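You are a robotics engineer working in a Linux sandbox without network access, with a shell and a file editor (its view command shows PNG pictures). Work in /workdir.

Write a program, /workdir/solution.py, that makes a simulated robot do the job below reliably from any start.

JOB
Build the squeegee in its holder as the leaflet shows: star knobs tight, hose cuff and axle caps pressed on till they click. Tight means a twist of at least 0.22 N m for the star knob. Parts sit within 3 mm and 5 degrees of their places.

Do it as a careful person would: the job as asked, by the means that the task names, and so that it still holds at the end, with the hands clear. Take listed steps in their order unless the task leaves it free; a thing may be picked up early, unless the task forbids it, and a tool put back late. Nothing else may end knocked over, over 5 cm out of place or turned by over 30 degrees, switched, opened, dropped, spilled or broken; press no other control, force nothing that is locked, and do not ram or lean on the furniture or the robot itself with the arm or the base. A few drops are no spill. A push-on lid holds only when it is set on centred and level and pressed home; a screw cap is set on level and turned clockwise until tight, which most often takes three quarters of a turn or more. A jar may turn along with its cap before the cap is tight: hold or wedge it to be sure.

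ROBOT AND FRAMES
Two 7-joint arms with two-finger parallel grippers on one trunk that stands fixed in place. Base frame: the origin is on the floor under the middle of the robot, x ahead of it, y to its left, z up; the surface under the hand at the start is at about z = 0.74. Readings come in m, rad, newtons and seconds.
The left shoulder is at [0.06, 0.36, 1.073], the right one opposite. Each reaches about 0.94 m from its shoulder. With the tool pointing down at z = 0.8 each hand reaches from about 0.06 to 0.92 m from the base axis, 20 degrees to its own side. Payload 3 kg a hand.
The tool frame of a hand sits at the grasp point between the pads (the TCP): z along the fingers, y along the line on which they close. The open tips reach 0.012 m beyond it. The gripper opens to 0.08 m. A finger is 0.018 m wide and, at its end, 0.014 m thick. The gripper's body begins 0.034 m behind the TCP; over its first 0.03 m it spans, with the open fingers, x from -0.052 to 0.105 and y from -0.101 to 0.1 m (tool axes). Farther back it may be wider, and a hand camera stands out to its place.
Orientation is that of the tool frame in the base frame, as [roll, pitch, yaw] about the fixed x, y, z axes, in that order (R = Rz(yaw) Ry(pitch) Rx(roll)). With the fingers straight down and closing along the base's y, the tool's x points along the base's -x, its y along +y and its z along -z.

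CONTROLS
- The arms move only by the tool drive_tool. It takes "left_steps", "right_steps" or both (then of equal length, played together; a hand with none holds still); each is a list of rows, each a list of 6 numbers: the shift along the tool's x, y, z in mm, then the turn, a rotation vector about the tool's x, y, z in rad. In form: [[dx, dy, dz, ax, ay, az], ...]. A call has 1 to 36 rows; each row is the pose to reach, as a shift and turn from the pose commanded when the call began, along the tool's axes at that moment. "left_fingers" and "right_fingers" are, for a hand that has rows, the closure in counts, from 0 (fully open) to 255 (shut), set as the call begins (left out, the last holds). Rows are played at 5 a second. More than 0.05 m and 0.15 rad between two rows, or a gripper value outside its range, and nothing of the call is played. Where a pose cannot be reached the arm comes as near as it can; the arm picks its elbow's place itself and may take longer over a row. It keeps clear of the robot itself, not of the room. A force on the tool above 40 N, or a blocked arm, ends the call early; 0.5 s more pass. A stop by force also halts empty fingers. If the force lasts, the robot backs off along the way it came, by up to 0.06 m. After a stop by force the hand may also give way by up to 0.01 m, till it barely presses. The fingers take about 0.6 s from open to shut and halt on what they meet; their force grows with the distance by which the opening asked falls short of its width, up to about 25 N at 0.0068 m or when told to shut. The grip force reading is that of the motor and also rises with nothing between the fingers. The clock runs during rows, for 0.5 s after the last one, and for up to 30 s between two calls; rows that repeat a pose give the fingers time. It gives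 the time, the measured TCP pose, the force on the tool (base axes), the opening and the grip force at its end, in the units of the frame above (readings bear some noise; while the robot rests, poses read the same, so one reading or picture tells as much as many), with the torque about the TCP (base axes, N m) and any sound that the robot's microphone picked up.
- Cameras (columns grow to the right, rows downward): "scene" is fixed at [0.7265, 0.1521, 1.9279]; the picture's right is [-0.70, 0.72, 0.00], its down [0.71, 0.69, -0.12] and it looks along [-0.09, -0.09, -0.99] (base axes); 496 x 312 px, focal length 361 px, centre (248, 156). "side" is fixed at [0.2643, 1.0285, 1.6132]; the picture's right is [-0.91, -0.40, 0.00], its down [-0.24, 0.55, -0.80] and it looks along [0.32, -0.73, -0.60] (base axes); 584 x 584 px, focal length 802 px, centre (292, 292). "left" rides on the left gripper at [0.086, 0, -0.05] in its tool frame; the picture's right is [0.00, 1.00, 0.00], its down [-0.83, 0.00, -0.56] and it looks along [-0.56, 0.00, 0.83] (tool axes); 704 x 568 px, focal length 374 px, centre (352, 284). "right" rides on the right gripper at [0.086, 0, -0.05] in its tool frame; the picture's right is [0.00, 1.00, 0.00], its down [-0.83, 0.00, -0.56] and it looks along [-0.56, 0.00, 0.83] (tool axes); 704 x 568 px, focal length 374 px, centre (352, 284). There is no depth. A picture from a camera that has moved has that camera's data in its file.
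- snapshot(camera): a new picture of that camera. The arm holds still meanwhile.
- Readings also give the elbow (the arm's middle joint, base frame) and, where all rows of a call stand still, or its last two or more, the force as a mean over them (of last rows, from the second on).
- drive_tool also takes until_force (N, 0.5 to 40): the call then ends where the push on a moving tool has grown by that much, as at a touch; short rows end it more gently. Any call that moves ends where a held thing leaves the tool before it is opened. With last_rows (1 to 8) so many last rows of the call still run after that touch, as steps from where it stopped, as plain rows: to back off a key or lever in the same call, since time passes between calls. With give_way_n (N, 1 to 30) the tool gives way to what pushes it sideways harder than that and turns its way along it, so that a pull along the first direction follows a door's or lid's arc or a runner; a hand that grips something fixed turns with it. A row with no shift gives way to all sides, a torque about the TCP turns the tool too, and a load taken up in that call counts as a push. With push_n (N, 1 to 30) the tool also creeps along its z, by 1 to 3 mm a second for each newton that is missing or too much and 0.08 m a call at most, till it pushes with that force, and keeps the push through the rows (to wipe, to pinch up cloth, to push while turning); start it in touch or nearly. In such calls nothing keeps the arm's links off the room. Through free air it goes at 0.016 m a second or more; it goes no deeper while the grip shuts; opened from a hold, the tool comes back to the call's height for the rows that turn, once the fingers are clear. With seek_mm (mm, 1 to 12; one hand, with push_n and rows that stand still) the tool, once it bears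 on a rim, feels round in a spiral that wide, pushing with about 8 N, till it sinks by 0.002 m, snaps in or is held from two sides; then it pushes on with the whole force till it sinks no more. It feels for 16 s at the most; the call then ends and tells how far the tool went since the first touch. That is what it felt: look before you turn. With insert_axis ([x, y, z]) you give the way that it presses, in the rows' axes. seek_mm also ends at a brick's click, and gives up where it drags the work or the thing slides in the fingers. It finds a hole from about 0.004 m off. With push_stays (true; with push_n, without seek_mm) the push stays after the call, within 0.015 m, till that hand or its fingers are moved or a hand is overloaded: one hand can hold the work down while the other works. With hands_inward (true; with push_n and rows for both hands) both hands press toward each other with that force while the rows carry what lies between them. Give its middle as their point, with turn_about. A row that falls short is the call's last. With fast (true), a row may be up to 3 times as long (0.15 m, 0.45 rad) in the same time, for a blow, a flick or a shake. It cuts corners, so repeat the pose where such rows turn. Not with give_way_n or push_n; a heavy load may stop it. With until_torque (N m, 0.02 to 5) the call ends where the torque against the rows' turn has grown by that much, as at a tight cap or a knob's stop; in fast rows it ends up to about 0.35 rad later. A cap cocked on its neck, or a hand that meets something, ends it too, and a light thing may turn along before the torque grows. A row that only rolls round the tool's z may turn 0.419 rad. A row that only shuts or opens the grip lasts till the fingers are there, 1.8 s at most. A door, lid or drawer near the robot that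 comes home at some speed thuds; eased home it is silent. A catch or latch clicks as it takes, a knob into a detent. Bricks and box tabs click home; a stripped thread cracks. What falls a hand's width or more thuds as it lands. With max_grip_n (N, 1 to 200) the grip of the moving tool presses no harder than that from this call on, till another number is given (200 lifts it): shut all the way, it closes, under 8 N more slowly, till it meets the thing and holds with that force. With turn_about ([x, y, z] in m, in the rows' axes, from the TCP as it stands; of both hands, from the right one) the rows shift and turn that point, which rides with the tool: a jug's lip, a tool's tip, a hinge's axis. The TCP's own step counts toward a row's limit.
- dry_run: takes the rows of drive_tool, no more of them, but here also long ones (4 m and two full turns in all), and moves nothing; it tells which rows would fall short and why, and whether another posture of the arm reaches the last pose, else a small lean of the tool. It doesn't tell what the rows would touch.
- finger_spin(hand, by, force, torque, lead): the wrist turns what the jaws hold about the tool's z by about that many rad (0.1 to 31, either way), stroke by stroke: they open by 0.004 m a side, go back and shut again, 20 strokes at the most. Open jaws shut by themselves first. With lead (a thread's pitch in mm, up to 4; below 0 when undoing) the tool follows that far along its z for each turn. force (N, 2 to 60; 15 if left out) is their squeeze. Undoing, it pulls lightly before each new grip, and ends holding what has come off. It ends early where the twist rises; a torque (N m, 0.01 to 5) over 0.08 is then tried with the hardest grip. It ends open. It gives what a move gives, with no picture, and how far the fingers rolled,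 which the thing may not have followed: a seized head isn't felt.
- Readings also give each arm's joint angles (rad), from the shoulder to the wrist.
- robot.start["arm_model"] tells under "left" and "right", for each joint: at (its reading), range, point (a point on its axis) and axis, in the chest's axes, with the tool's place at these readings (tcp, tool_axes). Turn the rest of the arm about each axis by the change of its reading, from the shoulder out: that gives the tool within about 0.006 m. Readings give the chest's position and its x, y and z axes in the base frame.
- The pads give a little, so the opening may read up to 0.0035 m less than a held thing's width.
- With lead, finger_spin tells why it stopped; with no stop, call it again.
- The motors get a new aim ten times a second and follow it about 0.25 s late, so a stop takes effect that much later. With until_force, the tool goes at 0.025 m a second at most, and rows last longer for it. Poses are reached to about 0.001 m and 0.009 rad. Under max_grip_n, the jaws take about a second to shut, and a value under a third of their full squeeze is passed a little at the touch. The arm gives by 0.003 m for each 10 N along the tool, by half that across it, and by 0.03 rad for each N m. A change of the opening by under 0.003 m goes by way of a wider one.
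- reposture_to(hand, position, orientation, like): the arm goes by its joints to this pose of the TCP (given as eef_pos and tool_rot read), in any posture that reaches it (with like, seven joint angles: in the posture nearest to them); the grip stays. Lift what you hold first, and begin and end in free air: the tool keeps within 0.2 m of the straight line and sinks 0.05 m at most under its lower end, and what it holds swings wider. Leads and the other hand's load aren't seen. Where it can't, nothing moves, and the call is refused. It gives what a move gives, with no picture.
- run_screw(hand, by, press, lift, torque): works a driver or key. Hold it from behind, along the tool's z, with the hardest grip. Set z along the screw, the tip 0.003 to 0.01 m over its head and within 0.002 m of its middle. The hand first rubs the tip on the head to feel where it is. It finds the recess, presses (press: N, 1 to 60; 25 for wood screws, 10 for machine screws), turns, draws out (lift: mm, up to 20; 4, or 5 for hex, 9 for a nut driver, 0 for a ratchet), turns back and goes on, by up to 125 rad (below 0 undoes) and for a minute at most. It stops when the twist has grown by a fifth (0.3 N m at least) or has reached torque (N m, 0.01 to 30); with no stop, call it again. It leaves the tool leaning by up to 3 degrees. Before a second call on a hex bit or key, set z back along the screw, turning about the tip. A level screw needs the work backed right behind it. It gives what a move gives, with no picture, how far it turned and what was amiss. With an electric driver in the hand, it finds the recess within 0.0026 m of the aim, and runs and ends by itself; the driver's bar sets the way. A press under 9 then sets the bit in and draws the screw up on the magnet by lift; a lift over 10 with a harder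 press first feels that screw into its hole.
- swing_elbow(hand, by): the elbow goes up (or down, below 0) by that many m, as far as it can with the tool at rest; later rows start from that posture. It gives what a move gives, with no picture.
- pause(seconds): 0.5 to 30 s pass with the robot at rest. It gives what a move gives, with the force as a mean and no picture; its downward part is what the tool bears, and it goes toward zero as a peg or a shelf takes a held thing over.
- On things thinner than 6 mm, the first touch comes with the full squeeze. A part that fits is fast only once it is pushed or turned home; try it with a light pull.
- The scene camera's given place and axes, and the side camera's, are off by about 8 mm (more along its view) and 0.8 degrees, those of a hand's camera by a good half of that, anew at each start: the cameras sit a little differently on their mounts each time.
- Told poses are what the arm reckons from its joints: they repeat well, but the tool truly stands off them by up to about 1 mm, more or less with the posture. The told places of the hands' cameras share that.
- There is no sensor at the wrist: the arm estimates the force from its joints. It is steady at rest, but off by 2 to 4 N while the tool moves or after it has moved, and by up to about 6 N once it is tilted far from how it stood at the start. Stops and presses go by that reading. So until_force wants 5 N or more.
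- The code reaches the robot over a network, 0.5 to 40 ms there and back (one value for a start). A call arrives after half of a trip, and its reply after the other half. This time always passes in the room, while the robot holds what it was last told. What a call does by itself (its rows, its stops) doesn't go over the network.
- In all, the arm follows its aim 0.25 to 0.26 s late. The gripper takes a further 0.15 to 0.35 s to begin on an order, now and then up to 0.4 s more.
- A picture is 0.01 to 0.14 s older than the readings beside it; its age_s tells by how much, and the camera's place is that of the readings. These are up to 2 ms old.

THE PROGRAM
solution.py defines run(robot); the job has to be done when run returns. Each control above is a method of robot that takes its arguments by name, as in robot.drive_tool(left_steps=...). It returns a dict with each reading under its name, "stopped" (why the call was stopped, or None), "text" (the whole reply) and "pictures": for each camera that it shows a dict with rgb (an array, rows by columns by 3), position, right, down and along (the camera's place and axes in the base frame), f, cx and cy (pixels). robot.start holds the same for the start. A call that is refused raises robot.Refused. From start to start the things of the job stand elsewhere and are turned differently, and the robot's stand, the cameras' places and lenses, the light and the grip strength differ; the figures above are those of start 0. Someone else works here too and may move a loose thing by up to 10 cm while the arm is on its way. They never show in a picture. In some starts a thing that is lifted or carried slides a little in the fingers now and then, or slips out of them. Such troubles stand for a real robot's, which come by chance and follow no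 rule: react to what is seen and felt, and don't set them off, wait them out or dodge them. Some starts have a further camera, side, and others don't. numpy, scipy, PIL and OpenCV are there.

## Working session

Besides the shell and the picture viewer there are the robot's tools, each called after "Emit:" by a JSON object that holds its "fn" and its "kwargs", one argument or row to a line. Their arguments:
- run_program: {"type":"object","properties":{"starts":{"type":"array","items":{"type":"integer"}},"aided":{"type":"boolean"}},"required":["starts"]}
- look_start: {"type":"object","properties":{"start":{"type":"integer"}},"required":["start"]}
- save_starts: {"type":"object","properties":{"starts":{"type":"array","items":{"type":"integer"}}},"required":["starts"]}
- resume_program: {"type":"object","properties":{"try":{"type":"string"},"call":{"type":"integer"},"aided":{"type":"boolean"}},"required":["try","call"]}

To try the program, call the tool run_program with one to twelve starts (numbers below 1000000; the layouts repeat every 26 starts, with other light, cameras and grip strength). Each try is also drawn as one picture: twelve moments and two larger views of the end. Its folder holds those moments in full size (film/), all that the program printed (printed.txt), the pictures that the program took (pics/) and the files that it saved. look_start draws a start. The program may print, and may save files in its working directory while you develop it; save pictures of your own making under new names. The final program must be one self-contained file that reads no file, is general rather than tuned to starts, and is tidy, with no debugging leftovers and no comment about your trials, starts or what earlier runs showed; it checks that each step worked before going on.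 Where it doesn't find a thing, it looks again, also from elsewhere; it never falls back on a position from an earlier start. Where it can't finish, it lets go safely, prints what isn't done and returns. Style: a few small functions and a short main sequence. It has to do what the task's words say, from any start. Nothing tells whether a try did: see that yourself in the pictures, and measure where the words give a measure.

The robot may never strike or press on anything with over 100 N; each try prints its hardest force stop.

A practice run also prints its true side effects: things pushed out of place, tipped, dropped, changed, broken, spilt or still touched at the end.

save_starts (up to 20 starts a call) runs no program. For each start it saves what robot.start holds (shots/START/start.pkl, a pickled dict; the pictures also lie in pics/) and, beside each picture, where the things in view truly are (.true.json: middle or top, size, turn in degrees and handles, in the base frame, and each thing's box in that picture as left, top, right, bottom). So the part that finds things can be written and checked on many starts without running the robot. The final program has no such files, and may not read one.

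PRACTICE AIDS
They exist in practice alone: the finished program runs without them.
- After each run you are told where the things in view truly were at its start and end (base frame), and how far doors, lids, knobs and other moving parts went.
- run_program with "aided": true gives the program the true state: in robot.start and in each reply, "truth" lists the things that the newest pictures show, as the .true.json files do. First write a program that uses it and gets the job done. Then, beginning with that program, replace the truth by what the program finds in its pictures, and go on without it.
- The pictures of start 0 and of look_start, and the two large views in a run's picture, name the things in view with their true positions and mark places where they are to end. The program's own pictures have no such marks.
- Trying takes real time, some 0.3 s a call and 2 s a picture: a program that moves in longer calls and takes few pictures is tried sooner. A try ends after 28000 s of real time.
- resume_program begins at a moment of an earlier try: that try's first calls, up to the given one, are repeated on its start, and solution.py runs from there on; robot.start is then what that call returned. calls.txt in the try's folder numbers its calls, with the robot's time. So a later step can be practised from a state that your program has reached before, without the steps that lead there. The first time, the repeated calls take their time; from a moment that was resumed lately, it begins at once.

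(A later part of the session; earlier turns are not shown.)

```bash
cd /workdir && cat src/30_vision.py src/40_survey.py
```

```text
# ---------------------------------------------------------------- seeing

BENCH = np.array([135.0, 163.0, 188.0], np.float32)
# Edges of a finger pad's outline: both ends (mm from the pad's face) and the normal in the picture.
PAD_EDGES = [((7.3, 1, 9.8), (7.3, 7, 9.8), (0, -1)),
             ((-8.75, 1, -6.3), (-8.75, 7, -6.3), (0, 1)),
             ((-8.75, 0, -5.5), (-8.75, 0, 0), (-0.94, 0.33)),
             ((-8.6, 0, 8.2), (-6, 0, 11.2), (-1, 0))]


def sample(image, pixels):
    pixels = pixels.astype(np.float32)
    return cv2.remap(image, pixels[..., 0], pixels[..., 1], cv2.INTER_LINEAR,
                     borderMode=cv2.BORDER_REPLICATE)


def hues(rgb):
    light = np.log(rgb + 4)
    return light[..., [0, 2]] - light[..., 1:2]


def bench_gain(picture):
    """Gains of R, G and B that give the bench its usual colour in this camera."""
    view = View(picture)
    patch, seen = view.from_above(cv2.blur(view.rgb, (5, 5)), TABLE, (0.76, picture["position"][1]), (0.16, 0.3), 0.008)
    hue = hues(patch[seen]) @ [1, 1j]
    commonest = max(hue[::5], key=lambda value: np.sum(abs(hue - value) < 0.03))
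    return BENCH / np.percentile(patch[seen][abs(hue - commonest) < 0.04], 65, axis=0)


def finger_pieces(width):
    """Convex pieces of both fingers in the tool frame."""
    tip = [(x, y, z) for x in (-0.0095, 0.0095) for y in (0, 0.0135) for z in (-0.006, 0.012)]
    shank = [(x, y, z) for x in (-0.0105, 0.0105)
             for y, z in ((0.008, -0.006), (0.0135, -0.006), (0.027, -0.022), (0.01, -0.036), (0.027, -0.036))]
    return [(np.array(piece) + [0, width / 2, 0]) * [1, side, 1] for piece in (tip, shank) for side in (-1, 1)]


class View:
    """A picture with its camera; that of a hand is white balanced and knows what is hidden."""

    def __init__(self, picture, hand=None):
        self.rgb = picture["rgb"].astype(np.float32)
        self.told = shift(*picture["position"])
        axes = np.array([picture["right"], picture["down"], picture["along"]]).T
        self.told[:3, :3] = Rotation.from_matrix(axes).as_matrix()
        self.focal, self.centre = picture["f"], np.array([picture["cx"], picture["cy"]]) - 0.5
        self.mount = hand.mount if hand else np.zeros(6)
        self.open = np.pad(np.ones(np.subtract(self.rgb.shape[:2], 6), np.uint8), 3)
        if hand:
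            self.tcp = hand.pose
            self.rgb *= hand.gain
            self.expose()
            self.hide(finger_pieces(hand.width), self.tcp, 3 if hand.mount.any() else 25)

    def expose(self):
        coarse = cv2.blur(self.rgb, (5, 5))[::5, ::5]
        bench = coarse[np.linalg.norm(hues(coarse) - hues(BENCH), axis=-1) < 0.05]
        if len(bench) > 300:
            self.rgb *= BENCH[1] / np.percentile(bench[:, 1], 65)

    @property
    def camera(self):
        return self.told @ twist(self.mount)

    def project(self, points, camera=None):
        local = apply(inv(self.camera if camera is None else camera), points)
        return local[..., :2] / np.maximum(local[..., 2:], 0.01) * self.focal + self.centre

    def ground(self, pixel, z):
        """The point at height z that is seen at this pixel."""
        camera = self.camera
        ray = camera[:3, :3] @ np.r_[(np.asarray(pixel) - self.centre) / self.focal, 1]
        return camera[:3, 3] + ray * (z - camera[2, 3]) / min(ray[2], -1e-6)

    def shows(self, pixels):
        return sample(self.open, pixels[None])[0] > 0

    def hulls(self, pieces, pose):
        """The outline in the picture of each piece, as its corners and their pixels."""
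        pixels = np.split(self.project(apply(pose, np.vstack(pieces))), np.cumsum([len(p) for p in pieces]))
        for corners, spots in zip(pieces, pixels):
            order = cv2.convexHull(spots.astype(np.float32), returnPoints=False)[:, 0]
            yield corners[order], spots[order]

    def paint(self, pieces, pose):
        mask = np.zeros_like(self.open)
        for _, spots in self.hulls(pieces, pose):
            cv2.fillConvexPoly(mask, np.round(spots * 16).astype(np.int32), 1, shift=4)
        return mask

    def hide(self, pieces, pose, margin=4):
        self.open[cv2.dilate(self.paint(pieces, pose), np.ones((2 * margin + 1,) * 2)) > 0] = 0

    def channel(self, weights):
        return cv2.GaussianBlur(self.rgb @ np.float32(weights), (0, 0), 0.8)

    def coloured(self, kind):
        """Mask of the pixels that have the colour of this kind of part."""
        rgb = cv2.GaussianBlur(self.rgb, (0, 0), 0.8)
        light, hue, wanted = rgb.mean(axis=-1), hues(rgb) @ [1, 1j], complex(*kind.hue)
        if abs(wanted) < 0.2:
            near = abs(hue - wanted) < kind.hue_spread
        else:
            near = (abs(hue) > 0.55 * abs(wanted)) & (abs(np.angle(hue / wanted)) < kind.hue_spread)
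        return (near & (light > kind.brightness[0]) & (light < kind.brightness[1])).astype(np.uint8) & self.open

    def from_above(self, image, z, middle, half, step):
        """The image laid on the plane at height z (rows along x), and where it is seen."""
        x, y = (m + np.arange(-round(h / step), round(h / step) + 1) * step for m, h in zip(middle, half))
        pixels = self.project(np.stack(np.broadcast_arrays(x[:, None], y[None], z), axis=-1))
        return sample(image, pixels), sample(self.open, pixels) > 0


def find_edges(image, pixels, normals, reach):
    """The steepest fall of the image along each normal: its offset in pixels and its steepness."""
    offsets = np.arange(-reach - 1, reach + 1.1, 0.5)
    lines = pixels[:, None] + offsets[:, None] * normals[:, None]
    along = (normals[:, ::-1] * [1, -1])[:, None]
    profile = sum(sample(image, lines + k * along) for k in (-1, 0, 1)) / 3
    fall, offsets = profile[:, :-2] - profile[:, 2:], offsets[1:-1]
    best = np.argmax((fall * np.exp(-0.5 * (offsets / reach) ** 2))[:, 1:-1], axis=1) + 1
    before, peak, after = (fall[np.arange(len(best)), best + k] for k in (-1, 0, 1))
    nudge = (before - after) / np.minimum(before - 2 * peak + after, -1e-6) / 4
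    return offsets[best] + np.clip(nudge, -0.5, 0.5), np.where(peak >= np.maximum(before, after), peak, 0)


def image_normals(view, pose, points, outward):
    """Normals in the picture of level edges with these outward directions."""
    pixels = view.project(apply(pose, points))
    along = view.project(apply(pose, points + 1e-4 * np.cross(outward, [0, 0, 1]))) - pixels
    out = view.project(apply(pose, points + 1e-4 * outward)) - pixels
    normals = along[:, ::-1] * [1, -1] / np.linalg.norm(along, axis=1, keepdims=True)
    return normals * np.sign(np.sum(normals * out, axis=1, keepdims=True))


def outline(view, kind, pose):
    """Points on the visible outline of a part, with their outward normals in the picture."""
    corners, spots = zip(*view.hulls(kind.pieces, pose))
    start, end = np.vstack(corners), np.vstack([np.roll(c, -1, axis=0) for c in corners])
    sides = np.vstack([np.roll(s, -1, axis=0) - s for s in spots])
    lengths = np.linalg.norm(sides, axis=1) + 1e-9
    counts = np.clip(np.ceil(lengths / 5), 1, 12).astype(int)
    index = np.repeat(np.arange(len(counts)), counts)
    share = (np.arange(len(index)) - (np.cumsum(counts) - counts)[index] + 0.5) / counts[index]
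    points = start[index] + share[:, None] * (end - start)[index]
    normals = (sides[:, ::-1] * [1, -1] / lengths[:, None])[index]
    pixels = view.project(apply(pose, points))
    outer = sample(view.paint(kind.pieces, pose) * 255, (pixels + 1.6 * normals)[None])[0] < 100
    points, normals = points[outer], normals[outer]
    for x, y, z, radius in kind.rims:
        rim = ring(radius, z) + [x, y, 0]
        points = np.vstack([points, rim])
        normals = np.vstack([normals, image_normals(view, pose, rim, -ring(1, 0))])
    return points, normals


def slot_edges(view, pose):
    """Points on the edges of the body's slots and pin holes, with normals toward the dark side."""
    points, outward = [], []
    y, across = np.linspace(-0.168, 0.168, 70), np.linspace(-0.0018, 0.0018, 6)
    for slot in (-SLOT_OFFSET, SLOT_OFFSET):
        for side in (-1, 1):
            points += [np.c_[sag(y) + slot + side * SLOT_HALF_WIDTH, y, 0 * y],
                       np.c_[sag(SLOT_END) + slot + across, side * SLOT_END + 0 * across, 0 * across]]
            outward += [-side * np.c_[1 + 0 * y, -y / ARC, 0 * y], np.tile([0, -side, 0], (len(across), 1))]
    points = np.vstack(points + [apply(on_arc(y), ring(PIN_RADIUS, 0, 20)) for y in PINS])
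    outward = np.vstack(outward + [-ring(1, 0, 20) for _ in PINS])
    behind = sample(view.paint(POST_PIECES, pose) * 255, view.project(apply(pose, points))[None])[0] > 0
    return points[~behind], image_normals(view, pose, points[~behind], outward[~behind])


def match_edges(view, image, kind, pose, reach):
    """Model points, their normals, the pixels where edges were found, and which count."""
    points, normals = slot_edges(view, pose) if kind is BODY else outline(view, kind, pose)
    pixels = view.project(apply(pose, points))
    shown = view.shows(pixels)
    if shown.sum() < 12:
        raise Setback("a part is out of sight")
    points, normals, pixels = points[shown], normals[shown], pixels[shown]
    offsets, steepness = find_edges(image, pixels, normals, reach)
    return points, normals, pixels + offsets[:, None] * normals, steepness > max(4, 0.15 * np.percentile(steepness, 80))


def fit(view, kind, pose, spread, frame=None, reaches=(8, 4, 2)):
    """Fits a pose to the edges in a view; spread says how free it is along the frame's axes.

    Returns the pose and the share of the outline that lies on an edge of the picture.
    """
    image = view.channel(kind.contrast)
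    frame = pose if frame is None else frame
    spread, local, step = np.array(spread), inv(frame) @ pose, np.zeros(6)
    for reach in reaches:
        points, normals, found, clear = match_edges(view, image, kind, pose, reach)

        def misses(trial):
            spots = view.project(apply(frame @ twist(trial * spread) @ local, points))
            return np.sum((spots - found) * normals, axis=1)

        slopes = np.array([misses(step + d) - misses(step - d) for d in 1e-3 * np.eye(6)]).T / 2e-3
        for _ in range(4):
            miss = misses(step)
            weighted = slopes.T * clear / (1 + (miss / (0.25 * reach + 0.2)) ** 2)
            step = step - np.linalg.solve(weighted @ slopes + np.eye(6), weighted @ miss + step)
        pose = frame @ twist(step * spread) @ local
    return pose, np.mean(clear & (abs(misses(step)) < 1.3))


def match_arc(view, image, z, bands):
    """The pose on the plane at z where the image is high along bands of (x, half width, half length, value)."""
    step, middle, half = 0.002, np.array([0.74, 0.0]), np.array([0.34, 0.65])
    plan, seen = view.from_above(image, z, middle, half, step)
    plan[~seen] = np.median(plan[seen])
    grid = np.stack(np.meshgrid(np.arange(-70, 71), np.arange(-125, 126), [0], indexing="ij"), axis=-1)[:, :, 0] * step
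    best = (-np.inf, None)
    for yaw in np.arange(-0.4, 0.41, 0.02):
        x, y, _ = apply(turn(z=-yaw), grid).transpose(2, 0, 1)
        pattern = np.zeros(x.shape, np.float32)
        for offset, half_width, half_length, value in bands:
            pattern[(abs(x - sag(y) - offset) < half_width) & (abs(y) < half_length)] = value
        pattern[pattern < 0] *= pattern[pattern > 0].sum() / -pattern[pattern < 0].sum()
        scores = cv2.filter2D(plan, -1, pattern / pattern[pattern > 0].sum(), borderType=cv2.BORDER_REPLICATE)
        cell = np.unravel_index(np.argmax(scores), scores.shape)
        if scores[cell] > best[0]:
            best = (scores[cell], shift(*(middle - half + np.array(cell) * step), z) @ turn(z=yaw))
    return best[1]


LEVEL = (0.02, 0.02, 0.0003, 0, 0, 0.2)     # spread of a part that stands on the bench


def find_body(view, z=TABLE + PLATE):
    bands = [(0, 0.042, 0.24, -1), (0, 0.03, 0.222, 1),
             (-SLOT_OFFSET, 0.003, SLOT_END, -4), (SLOT_OFFSET, 0.003, SLOT_END, -4)]
    guess = match_arc(view, view.channel(WHITE), z, bands)
    guesses = [slid(guess, by) for by in np.arange(-0.03, 0.031, 0.005)]
    fits = [fit(view, BODY, pose, (0.02, 0.02, 0.01, 0.01, 0.01, 0.1), reaches=(6, 4, 3, 2)) for pose in guesses]
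    return max(fits, key=lambda result: result[1])


def pad_edges(views, width):
    """Points on the outline of both finger pads (tool frame), their normals, and where they are seen."""
    image = -np.mean([view.channel((1 / 3,) * 3) for view in views], axis=0)
    shifts = np.stack(np.meshgrid(np.arange(-45, 46), np.arange(-45, 46)), axis=-1).reshape(-1, 1, 2)
    results = []
    for side in (-1, 1):
        points = np.vstack([np.linspace(a, b, 8) for a, b, _ in PAD_EDGES]) / 1000
        points = (points + [0, width / 2, 0]) * [1, side, 1]
        normals = np.repeat([normal for _, _, normal in PAD_EDGES], 8, axis=0) * [side, 1]
        trials = views[0].project(apply(views[0].tcp, points)) + shifts
        falls = sample(image, trials - 1.5 * normals) - sample(image, trials + 1.5 * normals)
        pixels = trials[np.argmax(np.minimum(falls, 30).sum(axis=1))]
        offsets, steepness = find_edges(image, pixels, normals, 2)
        results.append((points, normals, pixels + offsets[:, None] * normals, steepness > 4))
    return [np.concatenate(pair) for pair in zip(*results)]


def calibrate(hand, views):
    """Finds the camera's true mount and the body's pose from the slots and the finger pads."""
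    fits = [find_body(view) for view in views]
    sightings = [(view, match_edges(view, view.channel(BODY.contrast), BODY, pose, 2))
                 for view, (pose, support) in zip(views, fits) if support > 0.4]
    if len(sightings) < 3:
        raise Setback("the body was not seen clearly")
    pads = pad_edges(views, hand.width)
    rough = max(fits, key=lambda result: result[1])[0]
    rough = shift(*rough[:2, 3], TABLE + PLATE) @ turn(z=heading(rough))
    spread = np.r_[[0.005] * 3, [0.008] * 3, 0.02, 0.02, 0.001, 1e-5, 1e-5, 0.05,
                   ([0.0004] * 3 + [0.001] * 3) * len(sightings)]

    def gaps(view, mount, pose, edges):
        points, normals, found, clear = edges
        spots = view.project(apply(pose, points), view.told @ twist(mount))
        return np.sum((spots - found) * normals, axis=1)[clear]

    def misses(trial):
        mount, offset, *errors = (trial * spread).reshape(-1, 6)
        slots = [0.4 * gaps(view, mount, rough @ twist(offset) @ twist(error), edges)
                 for (view, edges), error in zip(sightings, errors)]
        return np.concatenate([trial, gaps(views[0], mount, views[0].tcp, pads), *slots])

    solution = least_squares(misses, np.zeros(len(spread)), loss="soft_l1").x * spread
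    hand.mount, hand.body = solution[:6], rough @ twist(solution[6:12])


def match_ends(view, kind, pose):
    """Slides a long part along its arc to where it best covers its colour."""
    votes = 2.0 * view.coloured(kind) - view.open
    return max((slid(pose, by) for by in sorted(np.arange(-0.04, 0.041, 0.002), key=abs)),
               key=lambda trial: np.sum(votes * view.paint(kind.pieces, trial)))


def measure(view, kind, guess, spread=LEVEL, alone=True):
    """Fits a part near the guess, and scores it from 0 to 1 by its edges and by its colour, which it may have alone."""
    colour, best = view.coloured(kind), Part(kind, guess)
    for angle in (0, 0.42, -0.42) if kind is KNOB else (0,):
        try:
            pose, support = fit(view, kind, guess @ turn(z=angle), spread)
        except Setback:
            continue
        shape = view.paint(kind.pieces, pose)
        near, far = (cv2.dilate(shape, np.ones((size, size))) for size in (7, 17))
        fill, spill = (np.sum(colour & area) / max(np.sum(view.open & area), 30) for area in (shape, far - near))
        score = support * min(fill / kind.fill, 1) * max(1 - 2 * spill * alone, 0)
        if score > best.score:
            best = Part(kind, pose, score)
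    return best


def spot(view, kind):
    """What may be parts of this kind that stand on the bench in this view."""
    colour = view.coloured(kind).astype(np.float32)
    if kind not in ROUND:
        width = kind.grip_width / 2
        guess = match_arc(view, colour, TABLE + 0.9 * kind.height, [(0, width + 0.01, 0.19, -1), (0, width, 0.17, 1)])
        guesses = [match_ends(view, kind, measure(view, kind, at_height(guess, TABLE)).pose)]
    else:
        step, middle, half = 0.002, np.array([0.77, 0.0]), np.array([0.26, 0.76])
        plan, _ = view.from_above(colour, TABLE + 0.7 * kind.height, middle, half, step)
        size = round(kind.radius / step / 0.9) | 1
        scores = cv2.GaussianBlur(plan, (0, 0), 0.7 * size) - cv2.GaussianBlur(plan, (0, 0), 1.6 * size)
        peaks = np.argwhere((scores > 0.07) & (scores == cv2.dilate(scores, np.ones((2 * size + 1,) * 2))))
        guesses = [shift(*(middle - half + peak * step), TABLE) for peak in peaks]
    return [measure(view, kind, guess) for guess in guesses]


# ---------------------------------------------------------------- finding things

class Job:
    """The two hands, the parts that lie loose on the bench and those that are built in."""

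    def __init__(self, robot):
        readings = dict(robot.start)
        self.hands = [Hand(robot, name, readings) for name in ("left", "right")]
        self.loose = []
        self.body = np.eye(4)   # the body's pose, from its place in the holder
        self.built = []         # poses from that place too
        self.leaflet = []       # convex pieces
        self.missed = None      # where the part now in work was last seen
        self.tried = []         # the poses in which it could not be gripped

    def use(self, hand):
        """Takes the other hand out of the way, and untwists this one."""
        for other in self.hands:
            if other is not hand or hand.twisted:
                other.park()
        return hand

    def beside_body(self):
        """The hand on whose side the body stands."""
        return self.use(self.hands[0 if self.hands[0].body[1, 3] > -0.02 else 1])

    def structure(self, hand):
        """The pieces and poses of the holder, the body and all that is built in."""
        return [(HOLDER, hand.body), (BODY.pieces, hand.body @ self.body),
                *((part.kind.pieces, hand.body @ part.pose) for part in self.built)]

    def look_at_bench(self, hand):
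        view = hand.look()
        for pieces, pose in self.structure(hand):
            view.hide(pieces, pose)
        return view

    def notice(self, view, kinds):
        """Brings the list of loose parts up to date with a view."""
        found = [part for kind in kinds for part in spot(view, kind)]
        found += [measure(view, part.kind, part.pose) for part in self.loose if part.kind in kinds]
        seen = []
        for part in sorted(found, key=lambda part: -part.score):
            if part.score > 0.35 and not any(same(part, other) for other in seen):
                seen.append(part)
        for part in seen:
            rivals = [other for other in self.loose if same(part, other)]
            if all(other.score < part.score + 0.2 * (other.kind is part.kind) for other in rivals):
                self.loose = [other for other in self.loose if other not in rivals] + [part]


def same(part, other):
    if part.kind in ROUND and other.kind in ROUND:
        return distance(part.pose, other.pose) < 0.7 * (part.kind.radius + other.kind.radius)
    return part.kind is other.kind


def overlook(hand, spot, yaw, pitch, span):
    """The tool pose from which the camera looks at a spot from this far away."""
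    pose = tool((0, 0, 0), yaw, pitch)
    sight = apply(pose, [0.086, 0, -0.05]) + span * apply(pose, [-0.38, 0, 0.925])
    return within_reach(hand, shift(*(np.asarray(spot) - sight)) @ pose)


def within_reach(hand, pose):
    for _ in range(60):
        if not hand.reaches(pose):
            pose = shift(*0.01 * (hand.shoulder - pose[:3, 3]) * [1, 1, 0]) @ pose
    return pose


def learn_body(hand):
    """Looks at the body from several sides to calibrate the hand's camera."""
    side = hand.side
    hand.travel(overlook(hand, (0.8, side * 0.08, TABLE + PLATE), -side * np.pi, 0.4, 0.3), width=0.08)
    views = [hand.look()]
    body, _ = find_body(views[0])
    for y, yaw, lean, height in ((0.05, 0, -0.3, 0.12), (0.12, np.pi / 2, 0, 0.1), (0.12, np.pi, 0.45, 0.085)):
        hand.go(within_reach(hand, tool(apply(body, [-0.02, side * y, height]), -side * yaw, lean)), settle=3)
        views.append(hand.look())
    calibrate(hand, views)


def leaflet_pieces(view, body):
    """Steps that rise from the foot of the leaflet, if it is seen behind the body."""
    step, middle, half = 0.005, body[:2, 3] + [0.22, 0], np.array([0.16, 0.4])
    plan, seen = view.from_above(cv2.blur(view.rgb, (3, 3)), TABLE, middle, half, step)
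    other = np.uint8(seen & (np.linalg.norm(hues(plan) - hues(BENCH), axis=-1) > 0.13))
    patches = cv2.findContours(other, cv2.RETR_EXTERNAL, cv2.CHAIN_APPROX_SIMPLE)[0]
    feet = [middle - half + patch[:, 0, ::-1] * step for patch in patches if np.ptp(patch[:, 0, 0]) * step > 0.12]
    return [np.c_[foot + [back - step, 0], np.full(len(foot), TABLE + 0.02 + 2.7 * back)]
            for foot in feet for back in np.arange(0, 0.08, 0.008)]


def scan(job, hand, x, y, span):
    """Looks down at a place on the bench and notes the small parts there."""
    job.use(hand).travel(overlook(hand, (x, y, TABLE), -hand.side * np.pi, 0.4, span), width=0.08)
    view = job.look_at_bench(hand)
    job.notice(view, ROUND)
    return view


def survey(job):
    for hand in job.hands[::-1]:
        learn_body(job.use(hand))
        for x, y, span in ((0.02, 0.13, 0.36), (0, 0.45, 0.36), (-0.13, 0.33, 0.33)):
            job.leaflet += leaflet_pieces(scan(job, hand, *apply(hand.body, (x, hand.side * y, 0))[:2], span), hand.body)
    find_round(job, ROUND)
    find_arc(job, job.beside_body(), PLAIN)


def find_round(job, kinds):
    """The loose parts of these kinds; looks all over the bench while some are missing."""
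    def known():
        return [part for part in job.loose if part.kind in kinds]

    wanted = sum(kind in kinds for _, kind, _ in STEPS[len(job.built):])
    for x, y, side in product((-0.11, 0.07), (0.3, 0.06, 0.52), (1, -1)):
        if len(known()) < wanted:
            place = apply(job.hands[0].body, (x, side * y, 0))
            scan(job, job.hands[int(place[1] < 0)], *place[:2], 0.28)
    if not known():
        raise Setback(f"no {kinds[0].name} was found")
    return known()


def find_arc(job, hand, kind):
    """Looks for a strip or the cover, from more than one place if need be."""
    for x, y, span in ((-0.125, 0.0, 0.34), (-0.07, 0.12, 0.4), (-0.15, -0.1, 0.4)):
        place = apply(hand.body, (x, hand.side * y, -PLATE))
        hand.travel(overlook(hand, place, -hand.side * np.pi, 0.4, span), width=0.08)
        job.loose = [part for part in job.loose if part.kind in ROUND]
        job.notice(job.look_at_bench(hand), ARCS[ARCS.index(kind):] + ROUND)
        for part in job.loose:
            if part.kind is kind:
                return part
    raise Setback(f"the {kind.name} was not found")
```

```bash
cd /workdir && cat src/45_plan.py src/48_check.py src/50_arcs.py
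```

```text
# ---------------------------------------------------------------- choosing a grip

# Ways to get round a part: play of the fingers, length of a level slide in, cost.
WAYS_IN = [(0.016, 0, 0), (0.008, 0, 0.3), (0.005, 0, 0.9), (0.014, 0.04, 1.0), (0.008, 0.04, 1.3), (0.005, 0.04, 1.9)]
DROPS = {KNOB: [0], SEAL: [0.037], CUFF: [0], CAP: [0]}     # how high over its seat a part may be let go


class Relief:
    """The height of a set of convex pieces over the whole bench, on a grid of 1 mm."""

    CORNER, SIZE = np.array([0.35, -0.85]), np.array([800, 1700])

    def __init__(self, pieces):
        self.tops = {0: np.full(self.SIZE, TABLE, np.float32)}
        for corners in sorted(pieces, key=lambda corners: corners[:, 2].max()):
            cv2.fillConvexPoly(self.tops[0], cv2.convexHull(np.column_stack(self.cells(corners)[::-1])),
                               corners[:, 2].max())

    def cells(self, points):
        return tuple(np.clip((points[:, :2] - self.CORNER) * 1000 + 0.5, 0, self.SIZE - 1).astype(np.int32).T)

    def rise(self, points, margin):
        """How far the points have to rise to be over all that is within the margin, in mm."""
        if margin not in self.tops:
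            shape = cv2.MORPH_ELLIPSE if margin < 7 else cv2.MORPH_RECT
            self.tops[margin] = cv2.dilate(self.tops[0], cv2.getStructuringElement(shape, (2 * margin + 1,) * 2))
        return np.max(self.tops[margin][self.cells(points)] - points[:, 2], initial=-1)

    def crowding(self, points):
        """What it costs to bring the points down this near to things."""
        costs = ((5, 0), (3, 0.3), (2, 0.8), (1, 1.6))
        return next((cost for margin, cost in costs if self.rise(points, margin) < -0.001), np.inf)

    def by_room(self, moves, points):
        """The moves that give the points ample room on the bench, and then the others by their room."""
        room = cv2.distanceTransform(np.uint8(self.tops[0] < TABLE + 0.001), cv2.DIST_L2, 5)
        return sorted(moves, key=lambda move: -min(room[self.cells(apply(move, points))].min(), 55))


def obstacles(job, hand, but=None, below=np.inf):
    """The relief of all that stands on the bench; what begins above a height is left out."""
    placed = job.structure(hand) + [(part.kind.pieces, part.pose) for part in job.loose if part is not but]
    pieces = [apply(pose, piece) for pieces, pose in placed for piece in pieces]
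    return Relief([piece for piece in pieces if piece[:, 2].min() < below] + job.leaflet)


@cache
def hand_points(opening):
    """Points on the lower part of a hand, in the tool frame."""
    a = opening * 500
    slabs = [(-9, 9, a, a + 13.5, z) for z in (12, 8, 4, 0, -3, -6)]
    slabs += [(-10, 10, a + 8, a + min(8.5 - 0.84 * z, 27), z) for z in (-10, -14, -18, -22, -26, -30)]
    slabs += [(-x, x, 0, 101, z) for x, z in ((16, -34), (17.5, -39), (19, -44), (20.5, -50), (21, -58), (22, -68))]
    slabs += [(-23, 23, 0, 40, -58), (-28, 28, 0, 40, -68), (-52, -30, 0, 16, -44), (30, 72, 0, 8, -60), (72, 105, 0, 20, -47)]
    return np.array([(x, side * y, z) for x0, x1, y0, y1, z in slabs for side in (-1, 1)
                     for x in np.linspace(x0, x1, 6) for y in np.linspace(y0, y1, int((y1 - y0) / 4) + 2)]) / 1000


def hold_at(lean, point, height):
    """A hold is the tool's pose in a part's frame; this one has a point of the tool on the part's axis."""
    return tool((0, 0, height), 0, lean) @ shift(*-np.array(point))


def firm_holds(kind):
    """Holds with the middle of the pads, each with its cost."""
    return [(hold_at(lean, (0, y, 0.003), kind.grip_height + 0.009 * (np.cos(lean) + np.sin(lean))), lean)
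            for lean in np.arange(0.1, 0.91, 0.1) for y in {kind.wall, -kind.wall}]


def tip_holds(kind):
    """Holds on a part's very top with the tips of the pads. They do to get it out of a tight place."""
    holds = [(hold_at(lean, (x, y, 0.011), kind.grip_top - 0.0035), 2.2 + 60 * abs(x))
             for x in (0, -0.004, -0.0075) for lean in np.arange(0.12, 0.93, 0.04) for y in {kind.wall, -kind.wall}]
    return [(hold, cost) for hold, cost in holds if apply(hold, (-0.009, 0, 0.012))[2] > 0.0018]


def backed(pose, by):
    """A leaning tool pose, drawn back level."""
    return shift(*-by * pose[:2, 2] / np.linalg.norm(pose[:2, 2])) @ pose


@dataclass
class Stance:
    """A way to have the fingers round a part."""
    cost: float = np.inf
    pose: np.ndarray = None
    opening: float = 0.0
    slide: float = 0.0      # the level way in, to a part under the body's edge
    drop: float = 0.0
    stroke: float = 0.0     # how far a knob is turned with one grip


@dataclass
class Plan:
    cost: float = np.inf
    hand: Hand = None
    hold: np.ndarray = None
    pick: Stance = None
    put: Stance = None


class Planner:
    """Chooses how one hand picks a loose part up and sets it down, on the body or on the bench."""

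    def __init__(self, job, hand, part, seat):
        self.hand, self.part, self.seat, self.tried = hand, part, seat, job.tried
        self.relief, self.floor = obstacles(job, hand, part), obstacles(job, hand, part, below=TABLE + 0.02)
        self.places = free_places(job, part, self.relief) if seat is None else [hand.body @ seat]
        self.spare = 0.0025 if seat is None else 0.006

    def round_about(self, place, hold, count):
        """The hold at so many turns round a part, the cheapest with the camera on the far side."""
        poses = [place @ turn(z=yaw - np.pi / 2) @ hold for yaw in np.arange(count) * 2 * np.pi / count]
        costs = [0.3 * (1 - np.cos(heading(pose) - self.hand.bearing(place[:3, 3]))) for pose in poses]
        return sorted(zip(poses, costs), key=lambda way: way[1])

    def way_in(self, pose, hold, opening, slide):
        """What it costs to bring the hand to a pose, and to take the part out the same way."""
        own = apply(inv(hold), ring(self.part.kind.radius - 0.003, self.part.kind.height))
        points = apply(pose, np.vstack([hand_points(opening), own]))
        back = (backed(pose, slide) - pose)[:3, 3]
        cost = self.relief.crowding(points + back)
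        if slide and cost < np.inf:
            points = np.vstack([points + share * back for share in np.arange(0, 1, 0.15)])
            low = points[:, 2] < TABLE + PLATE - PLATE_THICKNESS - 0.002
            cost = max(cost, self.floor.crowding(points[low]), self.relief.crowding(points[~low]))
        return cost

    def pick(self, hold, budget):
        kind, best = self.part.kind, Stance(budget)
        grips = self.round_about(self.part.pose, hold, 10 if kind is KNOB and self.seat is not None else 48)
        for (play, slide, extra), (pose, cost) in product(WAYS_IN[:3] if kind.wall else WAYS_IN, grips):
            opening = kind.grip_width + play
            cost += extra + sum(abs(pose - other).max() < 0.15 for other in self.tried)
            if cost < best.cost and self.hand.reaches(pose, at_height(pose, TRAVEL), spare=self.spare):
                cost += self.way_in(pose, hold, opening, slide)
                if cost < best.cost:
                    best = Stance(cost, pose, opening, slide)
        return best

    def put(self, hold, budget):
        kind, best, seated = self.part.kind, Stance(budget), self.seat is not None
        drops = DROPS.get(kind, [0, 0.004, 0.008, 0.012]) if seated else [0]
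        strokes = [LOBE, LOBE / 2] if seated and kind is KNOB else [0]
        for place, drop, stroke in product(self.places, drops, strokes):
            for pose, cost in self.round_about(raised(place, drop), hold, 96 if stroke else 24):
                cost += 60 * (drop - drops[0]) + (stroke < strokes[0])
                if cost > best.cost - 0.01:
                    break
                poses = [place @ turn(z=-angle) @ inv(place) @ pose for angle in np.arange(0, stroke + 0.1, LOBE / 4)]
                if self.hand.reaches(*poses, at_height(pose, TRAVEL)):
                    points = hand_points(kind.grip_width + 0.006)
                    cost += self.relief.crowding(np.vstack([apply(pose, points) for pose in poses]))
                    if cost < best.cost:
                        best = Stance(cost, poses[0], drop=drop, stroke=stroke)
        return best


def plan_carry(job, hands, part, seat=None):
    """The cheapest way to carry a part to a seat or, with none given, to a free place on the bench."""
    best = Plan()
    for hand in hands:
        if np.linalg.norm(part.pose[:2, 3] - hand.shoulder[:2]) > 0.92:
            continue
        planner = Planner(job, hand, part, seat)
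        for hold, cost in firm_holds(part.kind) + (tip_holds(part.kind) if seat is None else []):
            if cost < best.cost and (pick := planner.pick(hold, best.cost - cost)).pose is not None:
                put = planner.put(hold, best.cost - cost - pick.cost)
                if put.pose is not None:
                    best = Plan(cost + pick.cost + put.cost, hand, hold, pick, put)
    return best


def free_places(job, part, relief):
    """The emptiest places where both hands reach or, while the long parts lie there, to the side."""
    x, y = job.hands[0].body[:2, 3]
    if len(job.built) < len(ARCS):
        ys = y + np.sign(part.pose[1, 3] - y) * np.arange(0.33, 0.52, 0.03)
        places = [shift(x - back, y, TABLE) for back in (0.12, 0.09, 0.15, 0.06, 0.18) for y in ys]
    else:
        places = [shift(x - back, y, TABLE) for back in (0.15, 0.13, 0.17) for y in (0, 0.03, -0.03, 0.06, -0.06, 0.1, -0.1)]
    return relief.by_room(places, np.zeros((1, 3)))[:4]


# ---------------------------------------------------------------- checking

def in_fingers(hand, view, kind, held, spread, most=0.045):
    """Measures how a part sits in the fingers; one that has slid or turned too far is not used as it is."""
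    expected = hand.pose @ held
    pose, support = fit(view, HUBS.get(kind, kind), expected, spread, hand.pose, (8, 4, 2) if kind in ROUND else (24, 16, 8, 4, 2))
    view.hide(kind.pieces, pose)
    sunk = abs(pose[2, 3] - expected[2, 3]) if kind in ROUND else 0
    if kind in ROUND:       # its height is known better than the picture tells
        seen, due = (apply(p, [0, 0, kind.height / 2]) for p in (pose, expected))
        pose = shift(*(view.ground(view.project(seen), due[2]) - seen)) @ pose
    slip = untwist(inv(hand.pose) @ pose @ inv(held))
    if support < 0.45 or sunk > 0.0055 or np.linalg.norm(slip[:3]) > 0.0035 or np.linalg.norm(slip[3:]) > most:
        raise Setback(f"the {kind.name} has slid in the fingers")
    return inv(hand.pose) @ pose


def on_body(view, hand, kind, seat, spread):
    """Measures a part at its seat, leaving out the post that stands up through it."""
    for y, radius, top in POSTS:
        rim = seat[2, 3] + kind.height
        if kind in ROUND and kind not in (KNOB, CAP) and abs(y - seat[1, 3]) < 0.01 and rim < top:
            view.hide([np.vstack([ring(radius, rim), ring(radius, top + 0.008 * (y == 0))])], hand.body @ on_arc(y), 2)
    showing = replace(kind, pieces=SHOWING[kind]) if kind in SHOWING else kind
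    return measure(view, showing, hand.body @ seat, spread, alone=False)


def is_seated(hand, kind, seat):
    spread = (0.001, 0.001, 0.005, 0.02, 0.02, 0.2) if kind in ROUND else (0.001, 0.002, 0.02, 0.1, 0.02, 0.004)
    part = on_body(hand.look(), hand, kind, seat, spread)
    off = untwist(inv(hand.body @ seat) @ part.pose)
    least, slack = (0.15, 0.0075) if kind is GRID else (0.25, 0.0035)
    return part.score > least and off[2] < slack and abs(off[3]) < (0.08 if kind in ROUND else 0.03)


def leave_seated(hand, kind, seat, play):
    """Lets go and looks; a part that is not home is taken up again."""
    pose, source = hand.aim, hand.source
    hand.let_go(play)
    if not is_seated(hand, kind, seat):
        hand.feel(pose)
        hand.take(kind)
        hand.source = source
        raise Setback(f"the {kind.name} did not go home")


# ---------------------------------------------------------------- carrying and setting down

def carry(job, hand, kind, held, goal):
    """Carries a part to the goal, no higher than the things on the way ask for."""
    relief = obstacles(job, hand)
    points = np.vstack([hand_points(round(hand.width, 3)), apply(held, np.vstack(kind.pieces))])
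    level = at_height(goal, hand.aim[2, 3])
    poses = [hand.aim, *hand.path([level], 0.025)]
    needs = [relief.rise(apply(pose, points), 25) + 0.009 for pose in poses[1:]]
    rises = np.maximum.accumulate(np.maximum(needs + [goal[2, 3] - level[2, 3]], 0.032))
    hand.go(*map(raised, poses, rises), goal, pace=0.03)


def lower(hand, kind, goal, slack):
    """Lowers the held part to within the slack of its goal, feeling for the hole where it bears."""
    def there():
        return hand.pose[2, 3] < goal[2, 3] + slack or hand.clicked

    for _ in range(3):
        hand.feel(at_height(hand.aim, goal[2, 3]), pace=0.002)
        if there() or not hand.seek():
            break
    if not there():
        raise Setback(f"the {kind.name} did not go on")


# ---------------------------------------------------------------- the strips and the cover

OVER_NECK = NECK_TOP + 0.012


def arc_grip(hand, y, z, depth, lean=0.0, roll=0.0):
    """The tool's pose in an arc's frame, closing across it with the camera toward its end."""
    y *= hand.side
    return (on_arc(y, z) @ turn(z=-np.arcsin(y / ARC)) @ turn(y=-roll)
            @ tool((0, 0, 0), -hand.side * np.pi / 2, lean) @ shift(z=-depth))


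def pick_arc(job, hand, part, grip, opening, squeeze=None):
    """Looks at a long part from close by and grips it. Returns how it is held."""
    hand.travel(within_reach(hand, part.pose @ arc_grip(hand, 0.098, part.kind.height + 0.07, 0)), width=0.08)
    view = job.look_at_bench(hand)
    job.loose.remove(part)
    part = measure(view, part.kind, match_ends(view, part.kind, measure(view, part.kind, part.pose).pose))
    if part.score < 0.35:
        raise Setback(f"the {part.kind.name} is not where it was")
    hand.go(raised(part.pose @ grip, 0.07), raised(part.pose @ grip, 0.025), width=opening)
    if hand.feel(part.pose @ grip):
        raise Setback(f"the fingers struck the {part.kind.name}")
    hand.take(part.kind, squeeze)
    return inv(hand.pose) @ part.pose


def drag_strip(job, hand, strip, wanted):
    """Drags a strip to where the wanted grip is free and in reach, by whatever spot the fingers fit round."""
    relief = obstacles(job, hand, strip)
    grips = [arc_grip(hand, y, 0.0445, 0.008) for y in sorted(np.linspace(-0.174, 0.174, 31), key=abs)]
    grip = min(grips, key=lambda grip: relief.crowding(apply(strip.pose @ grip, hand_points(0.018))))
    back = np.clip(hand.body[0, 3] - 0.232 - strip.pose[0, 3], -0.04, 0)
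    moves = [shift(x, y) for x in np.arange(back, 0.061, 0.01) for y in (0, 0.03, -0.03)]
    moves = [move for move in moves if hand.reaches(move @ strip.pose @ wanted)] or moves
    move = relief.by_room(moves, apply(strip.pose, np.vstack(STRIP)))[0]
    pick_arc(job, hand, strip, grip, 0.018)
    hand.go(move @ raised(hand.aim, 0.001), pace=0.01)
    hand.let_go()


def fit_strip(job, kind, seat):
    """Lowers a strip into its slot, one end first. A far slot needs a slanting grip."""
    hand = job.beside_body()
    grip, opening, short, squeeze = arc_grip(hand, 0.098, 0.0445, 0.008), 0.022, 0.001, None
    if not hand.reaches(hand.body @ seat @ grip):
        grip, opening, short, squeeze = arc_grip(hand, 0.098, 0.0445, 0.0092, roll=0.7), 0.028, 0.016, 12
    strip = find_arc(job, hand, kind)
    crowded = obstacles(job, hand, strip).crowding(apply(strip.pose @ grip, hand_points(opening))) == np.inf
    if crowded or not hand.reaches(strip.pose @ grip):
        drag_strip(job, hand, strip, grip)
        strip = find_arc(job, hand, kind)
    held = pick_arc(job, hand, strip, grip, opening, squeeze)
    nose_down = turn(x=-0.03 * hand.side)
    hand.travel(raised(hand.body @ seat @ nose_down @ inv(held), 0.068), height=TRAVEL - 0.024, pace=0.03)
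    view = hand.look()
    held = in_fingers(hand, view, kind, held, (0.005, 0.0004, 0.003, 0.04, 0.05, 0.008), most=0.2)
    body, support = fit(view, BODY, hand.body, (0.001, 0.001, 0.0003, 0, 0, 0.004), reaches=(4, 2))
    goal = (body if support > 0.35 else hand.body) @ seat
    hand.trim(raised(goal @ nose_down @ inv(held), 0.048))
    goal = goal @ inv(held)
    hand.feel(raised(hand.aim, -0.018), raised(goal, 0.02), raised(goal, short), pace=0.003)
    if hand.pose[2, 3] > goal[2, 3] + 0.028:
        raise Setback(f"the {kind.name} did not enter its slot")
    leave_seated(hand, kind, seat, 0.008)


def draw_cover(hand, cover):
    """Draws the cover clear of the body with one finger in its middle hole."""
    pose = tool(cover.pose[:3, 3] + [0, 0, 0.0045], 0, -0.2, hand.side * 0.12) @ shift(0, hand.side * 0.0468, -0.012)
    hand.travel(raised(pose, 0.02), width=0.08)
    if not hand.feel(pose):
        hand.feel(shift(hand.body[0, 3] - 0.155 - cover.pose[0, 3]) @ pose, force=20, pace=0.005)
    hand.go(raised(hand.aim, 0.03), settle=0)


def fit_cover(job, kind, seat):
    """Lowers the cover over the neck. Over a far body it is held tilted and slides the last bit."""
    hand = job.beside_body()
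    cover = find_arc(job, hand, kind)
    if cover.pose[0, 3] > hand.body[0, 3] - 0.138:
        draw_cover(hand, cover)
        cover = find_arc(job, hand, kind)
    if cover.pose[0, 3] > hand.body[0, 3] - 0.138:
        raise Setback("the cover lies too near the body")
    grips = [arc_grip(hand, 0, 0.0015 + 0.009 * (np.cos(lean) - np.sin(lean)), 0.003, lean)
             for lean in (0, -0.12, -0.24, -0.35)]
    ways = [(raised(hand.body @ seat, 0 if tilt < 0.07 else 0.025) @ turn(y=-tilt), grip)
            for tilt in np.arange(0, 0.6, 0.02) for grip in grips]
    goal, grip = next((way for way in ways if hand.reaches(way[0] @ way[1])), ways[-1])
    held = pick_arc(job, hand, cover, grip, 0.075)
    carry(job, hand, kind, held, at_height(goal, TABLE + PLATE + OVER_NECK) @ inv(held))
    held = in_fingers(hand, hand.look(), kind, held, (0.0005, 0.0004, 0.001, 0.03, 0.1, 0.008))
    hand.trim(at_height(goal, TABLE + PLATE + NECK_TOP + 0.006) @ inv(held))
    lower(hand, kind, goal @ inv(held), 0.004)
    leave_seated(hand, kind, seat, 0.015)
```

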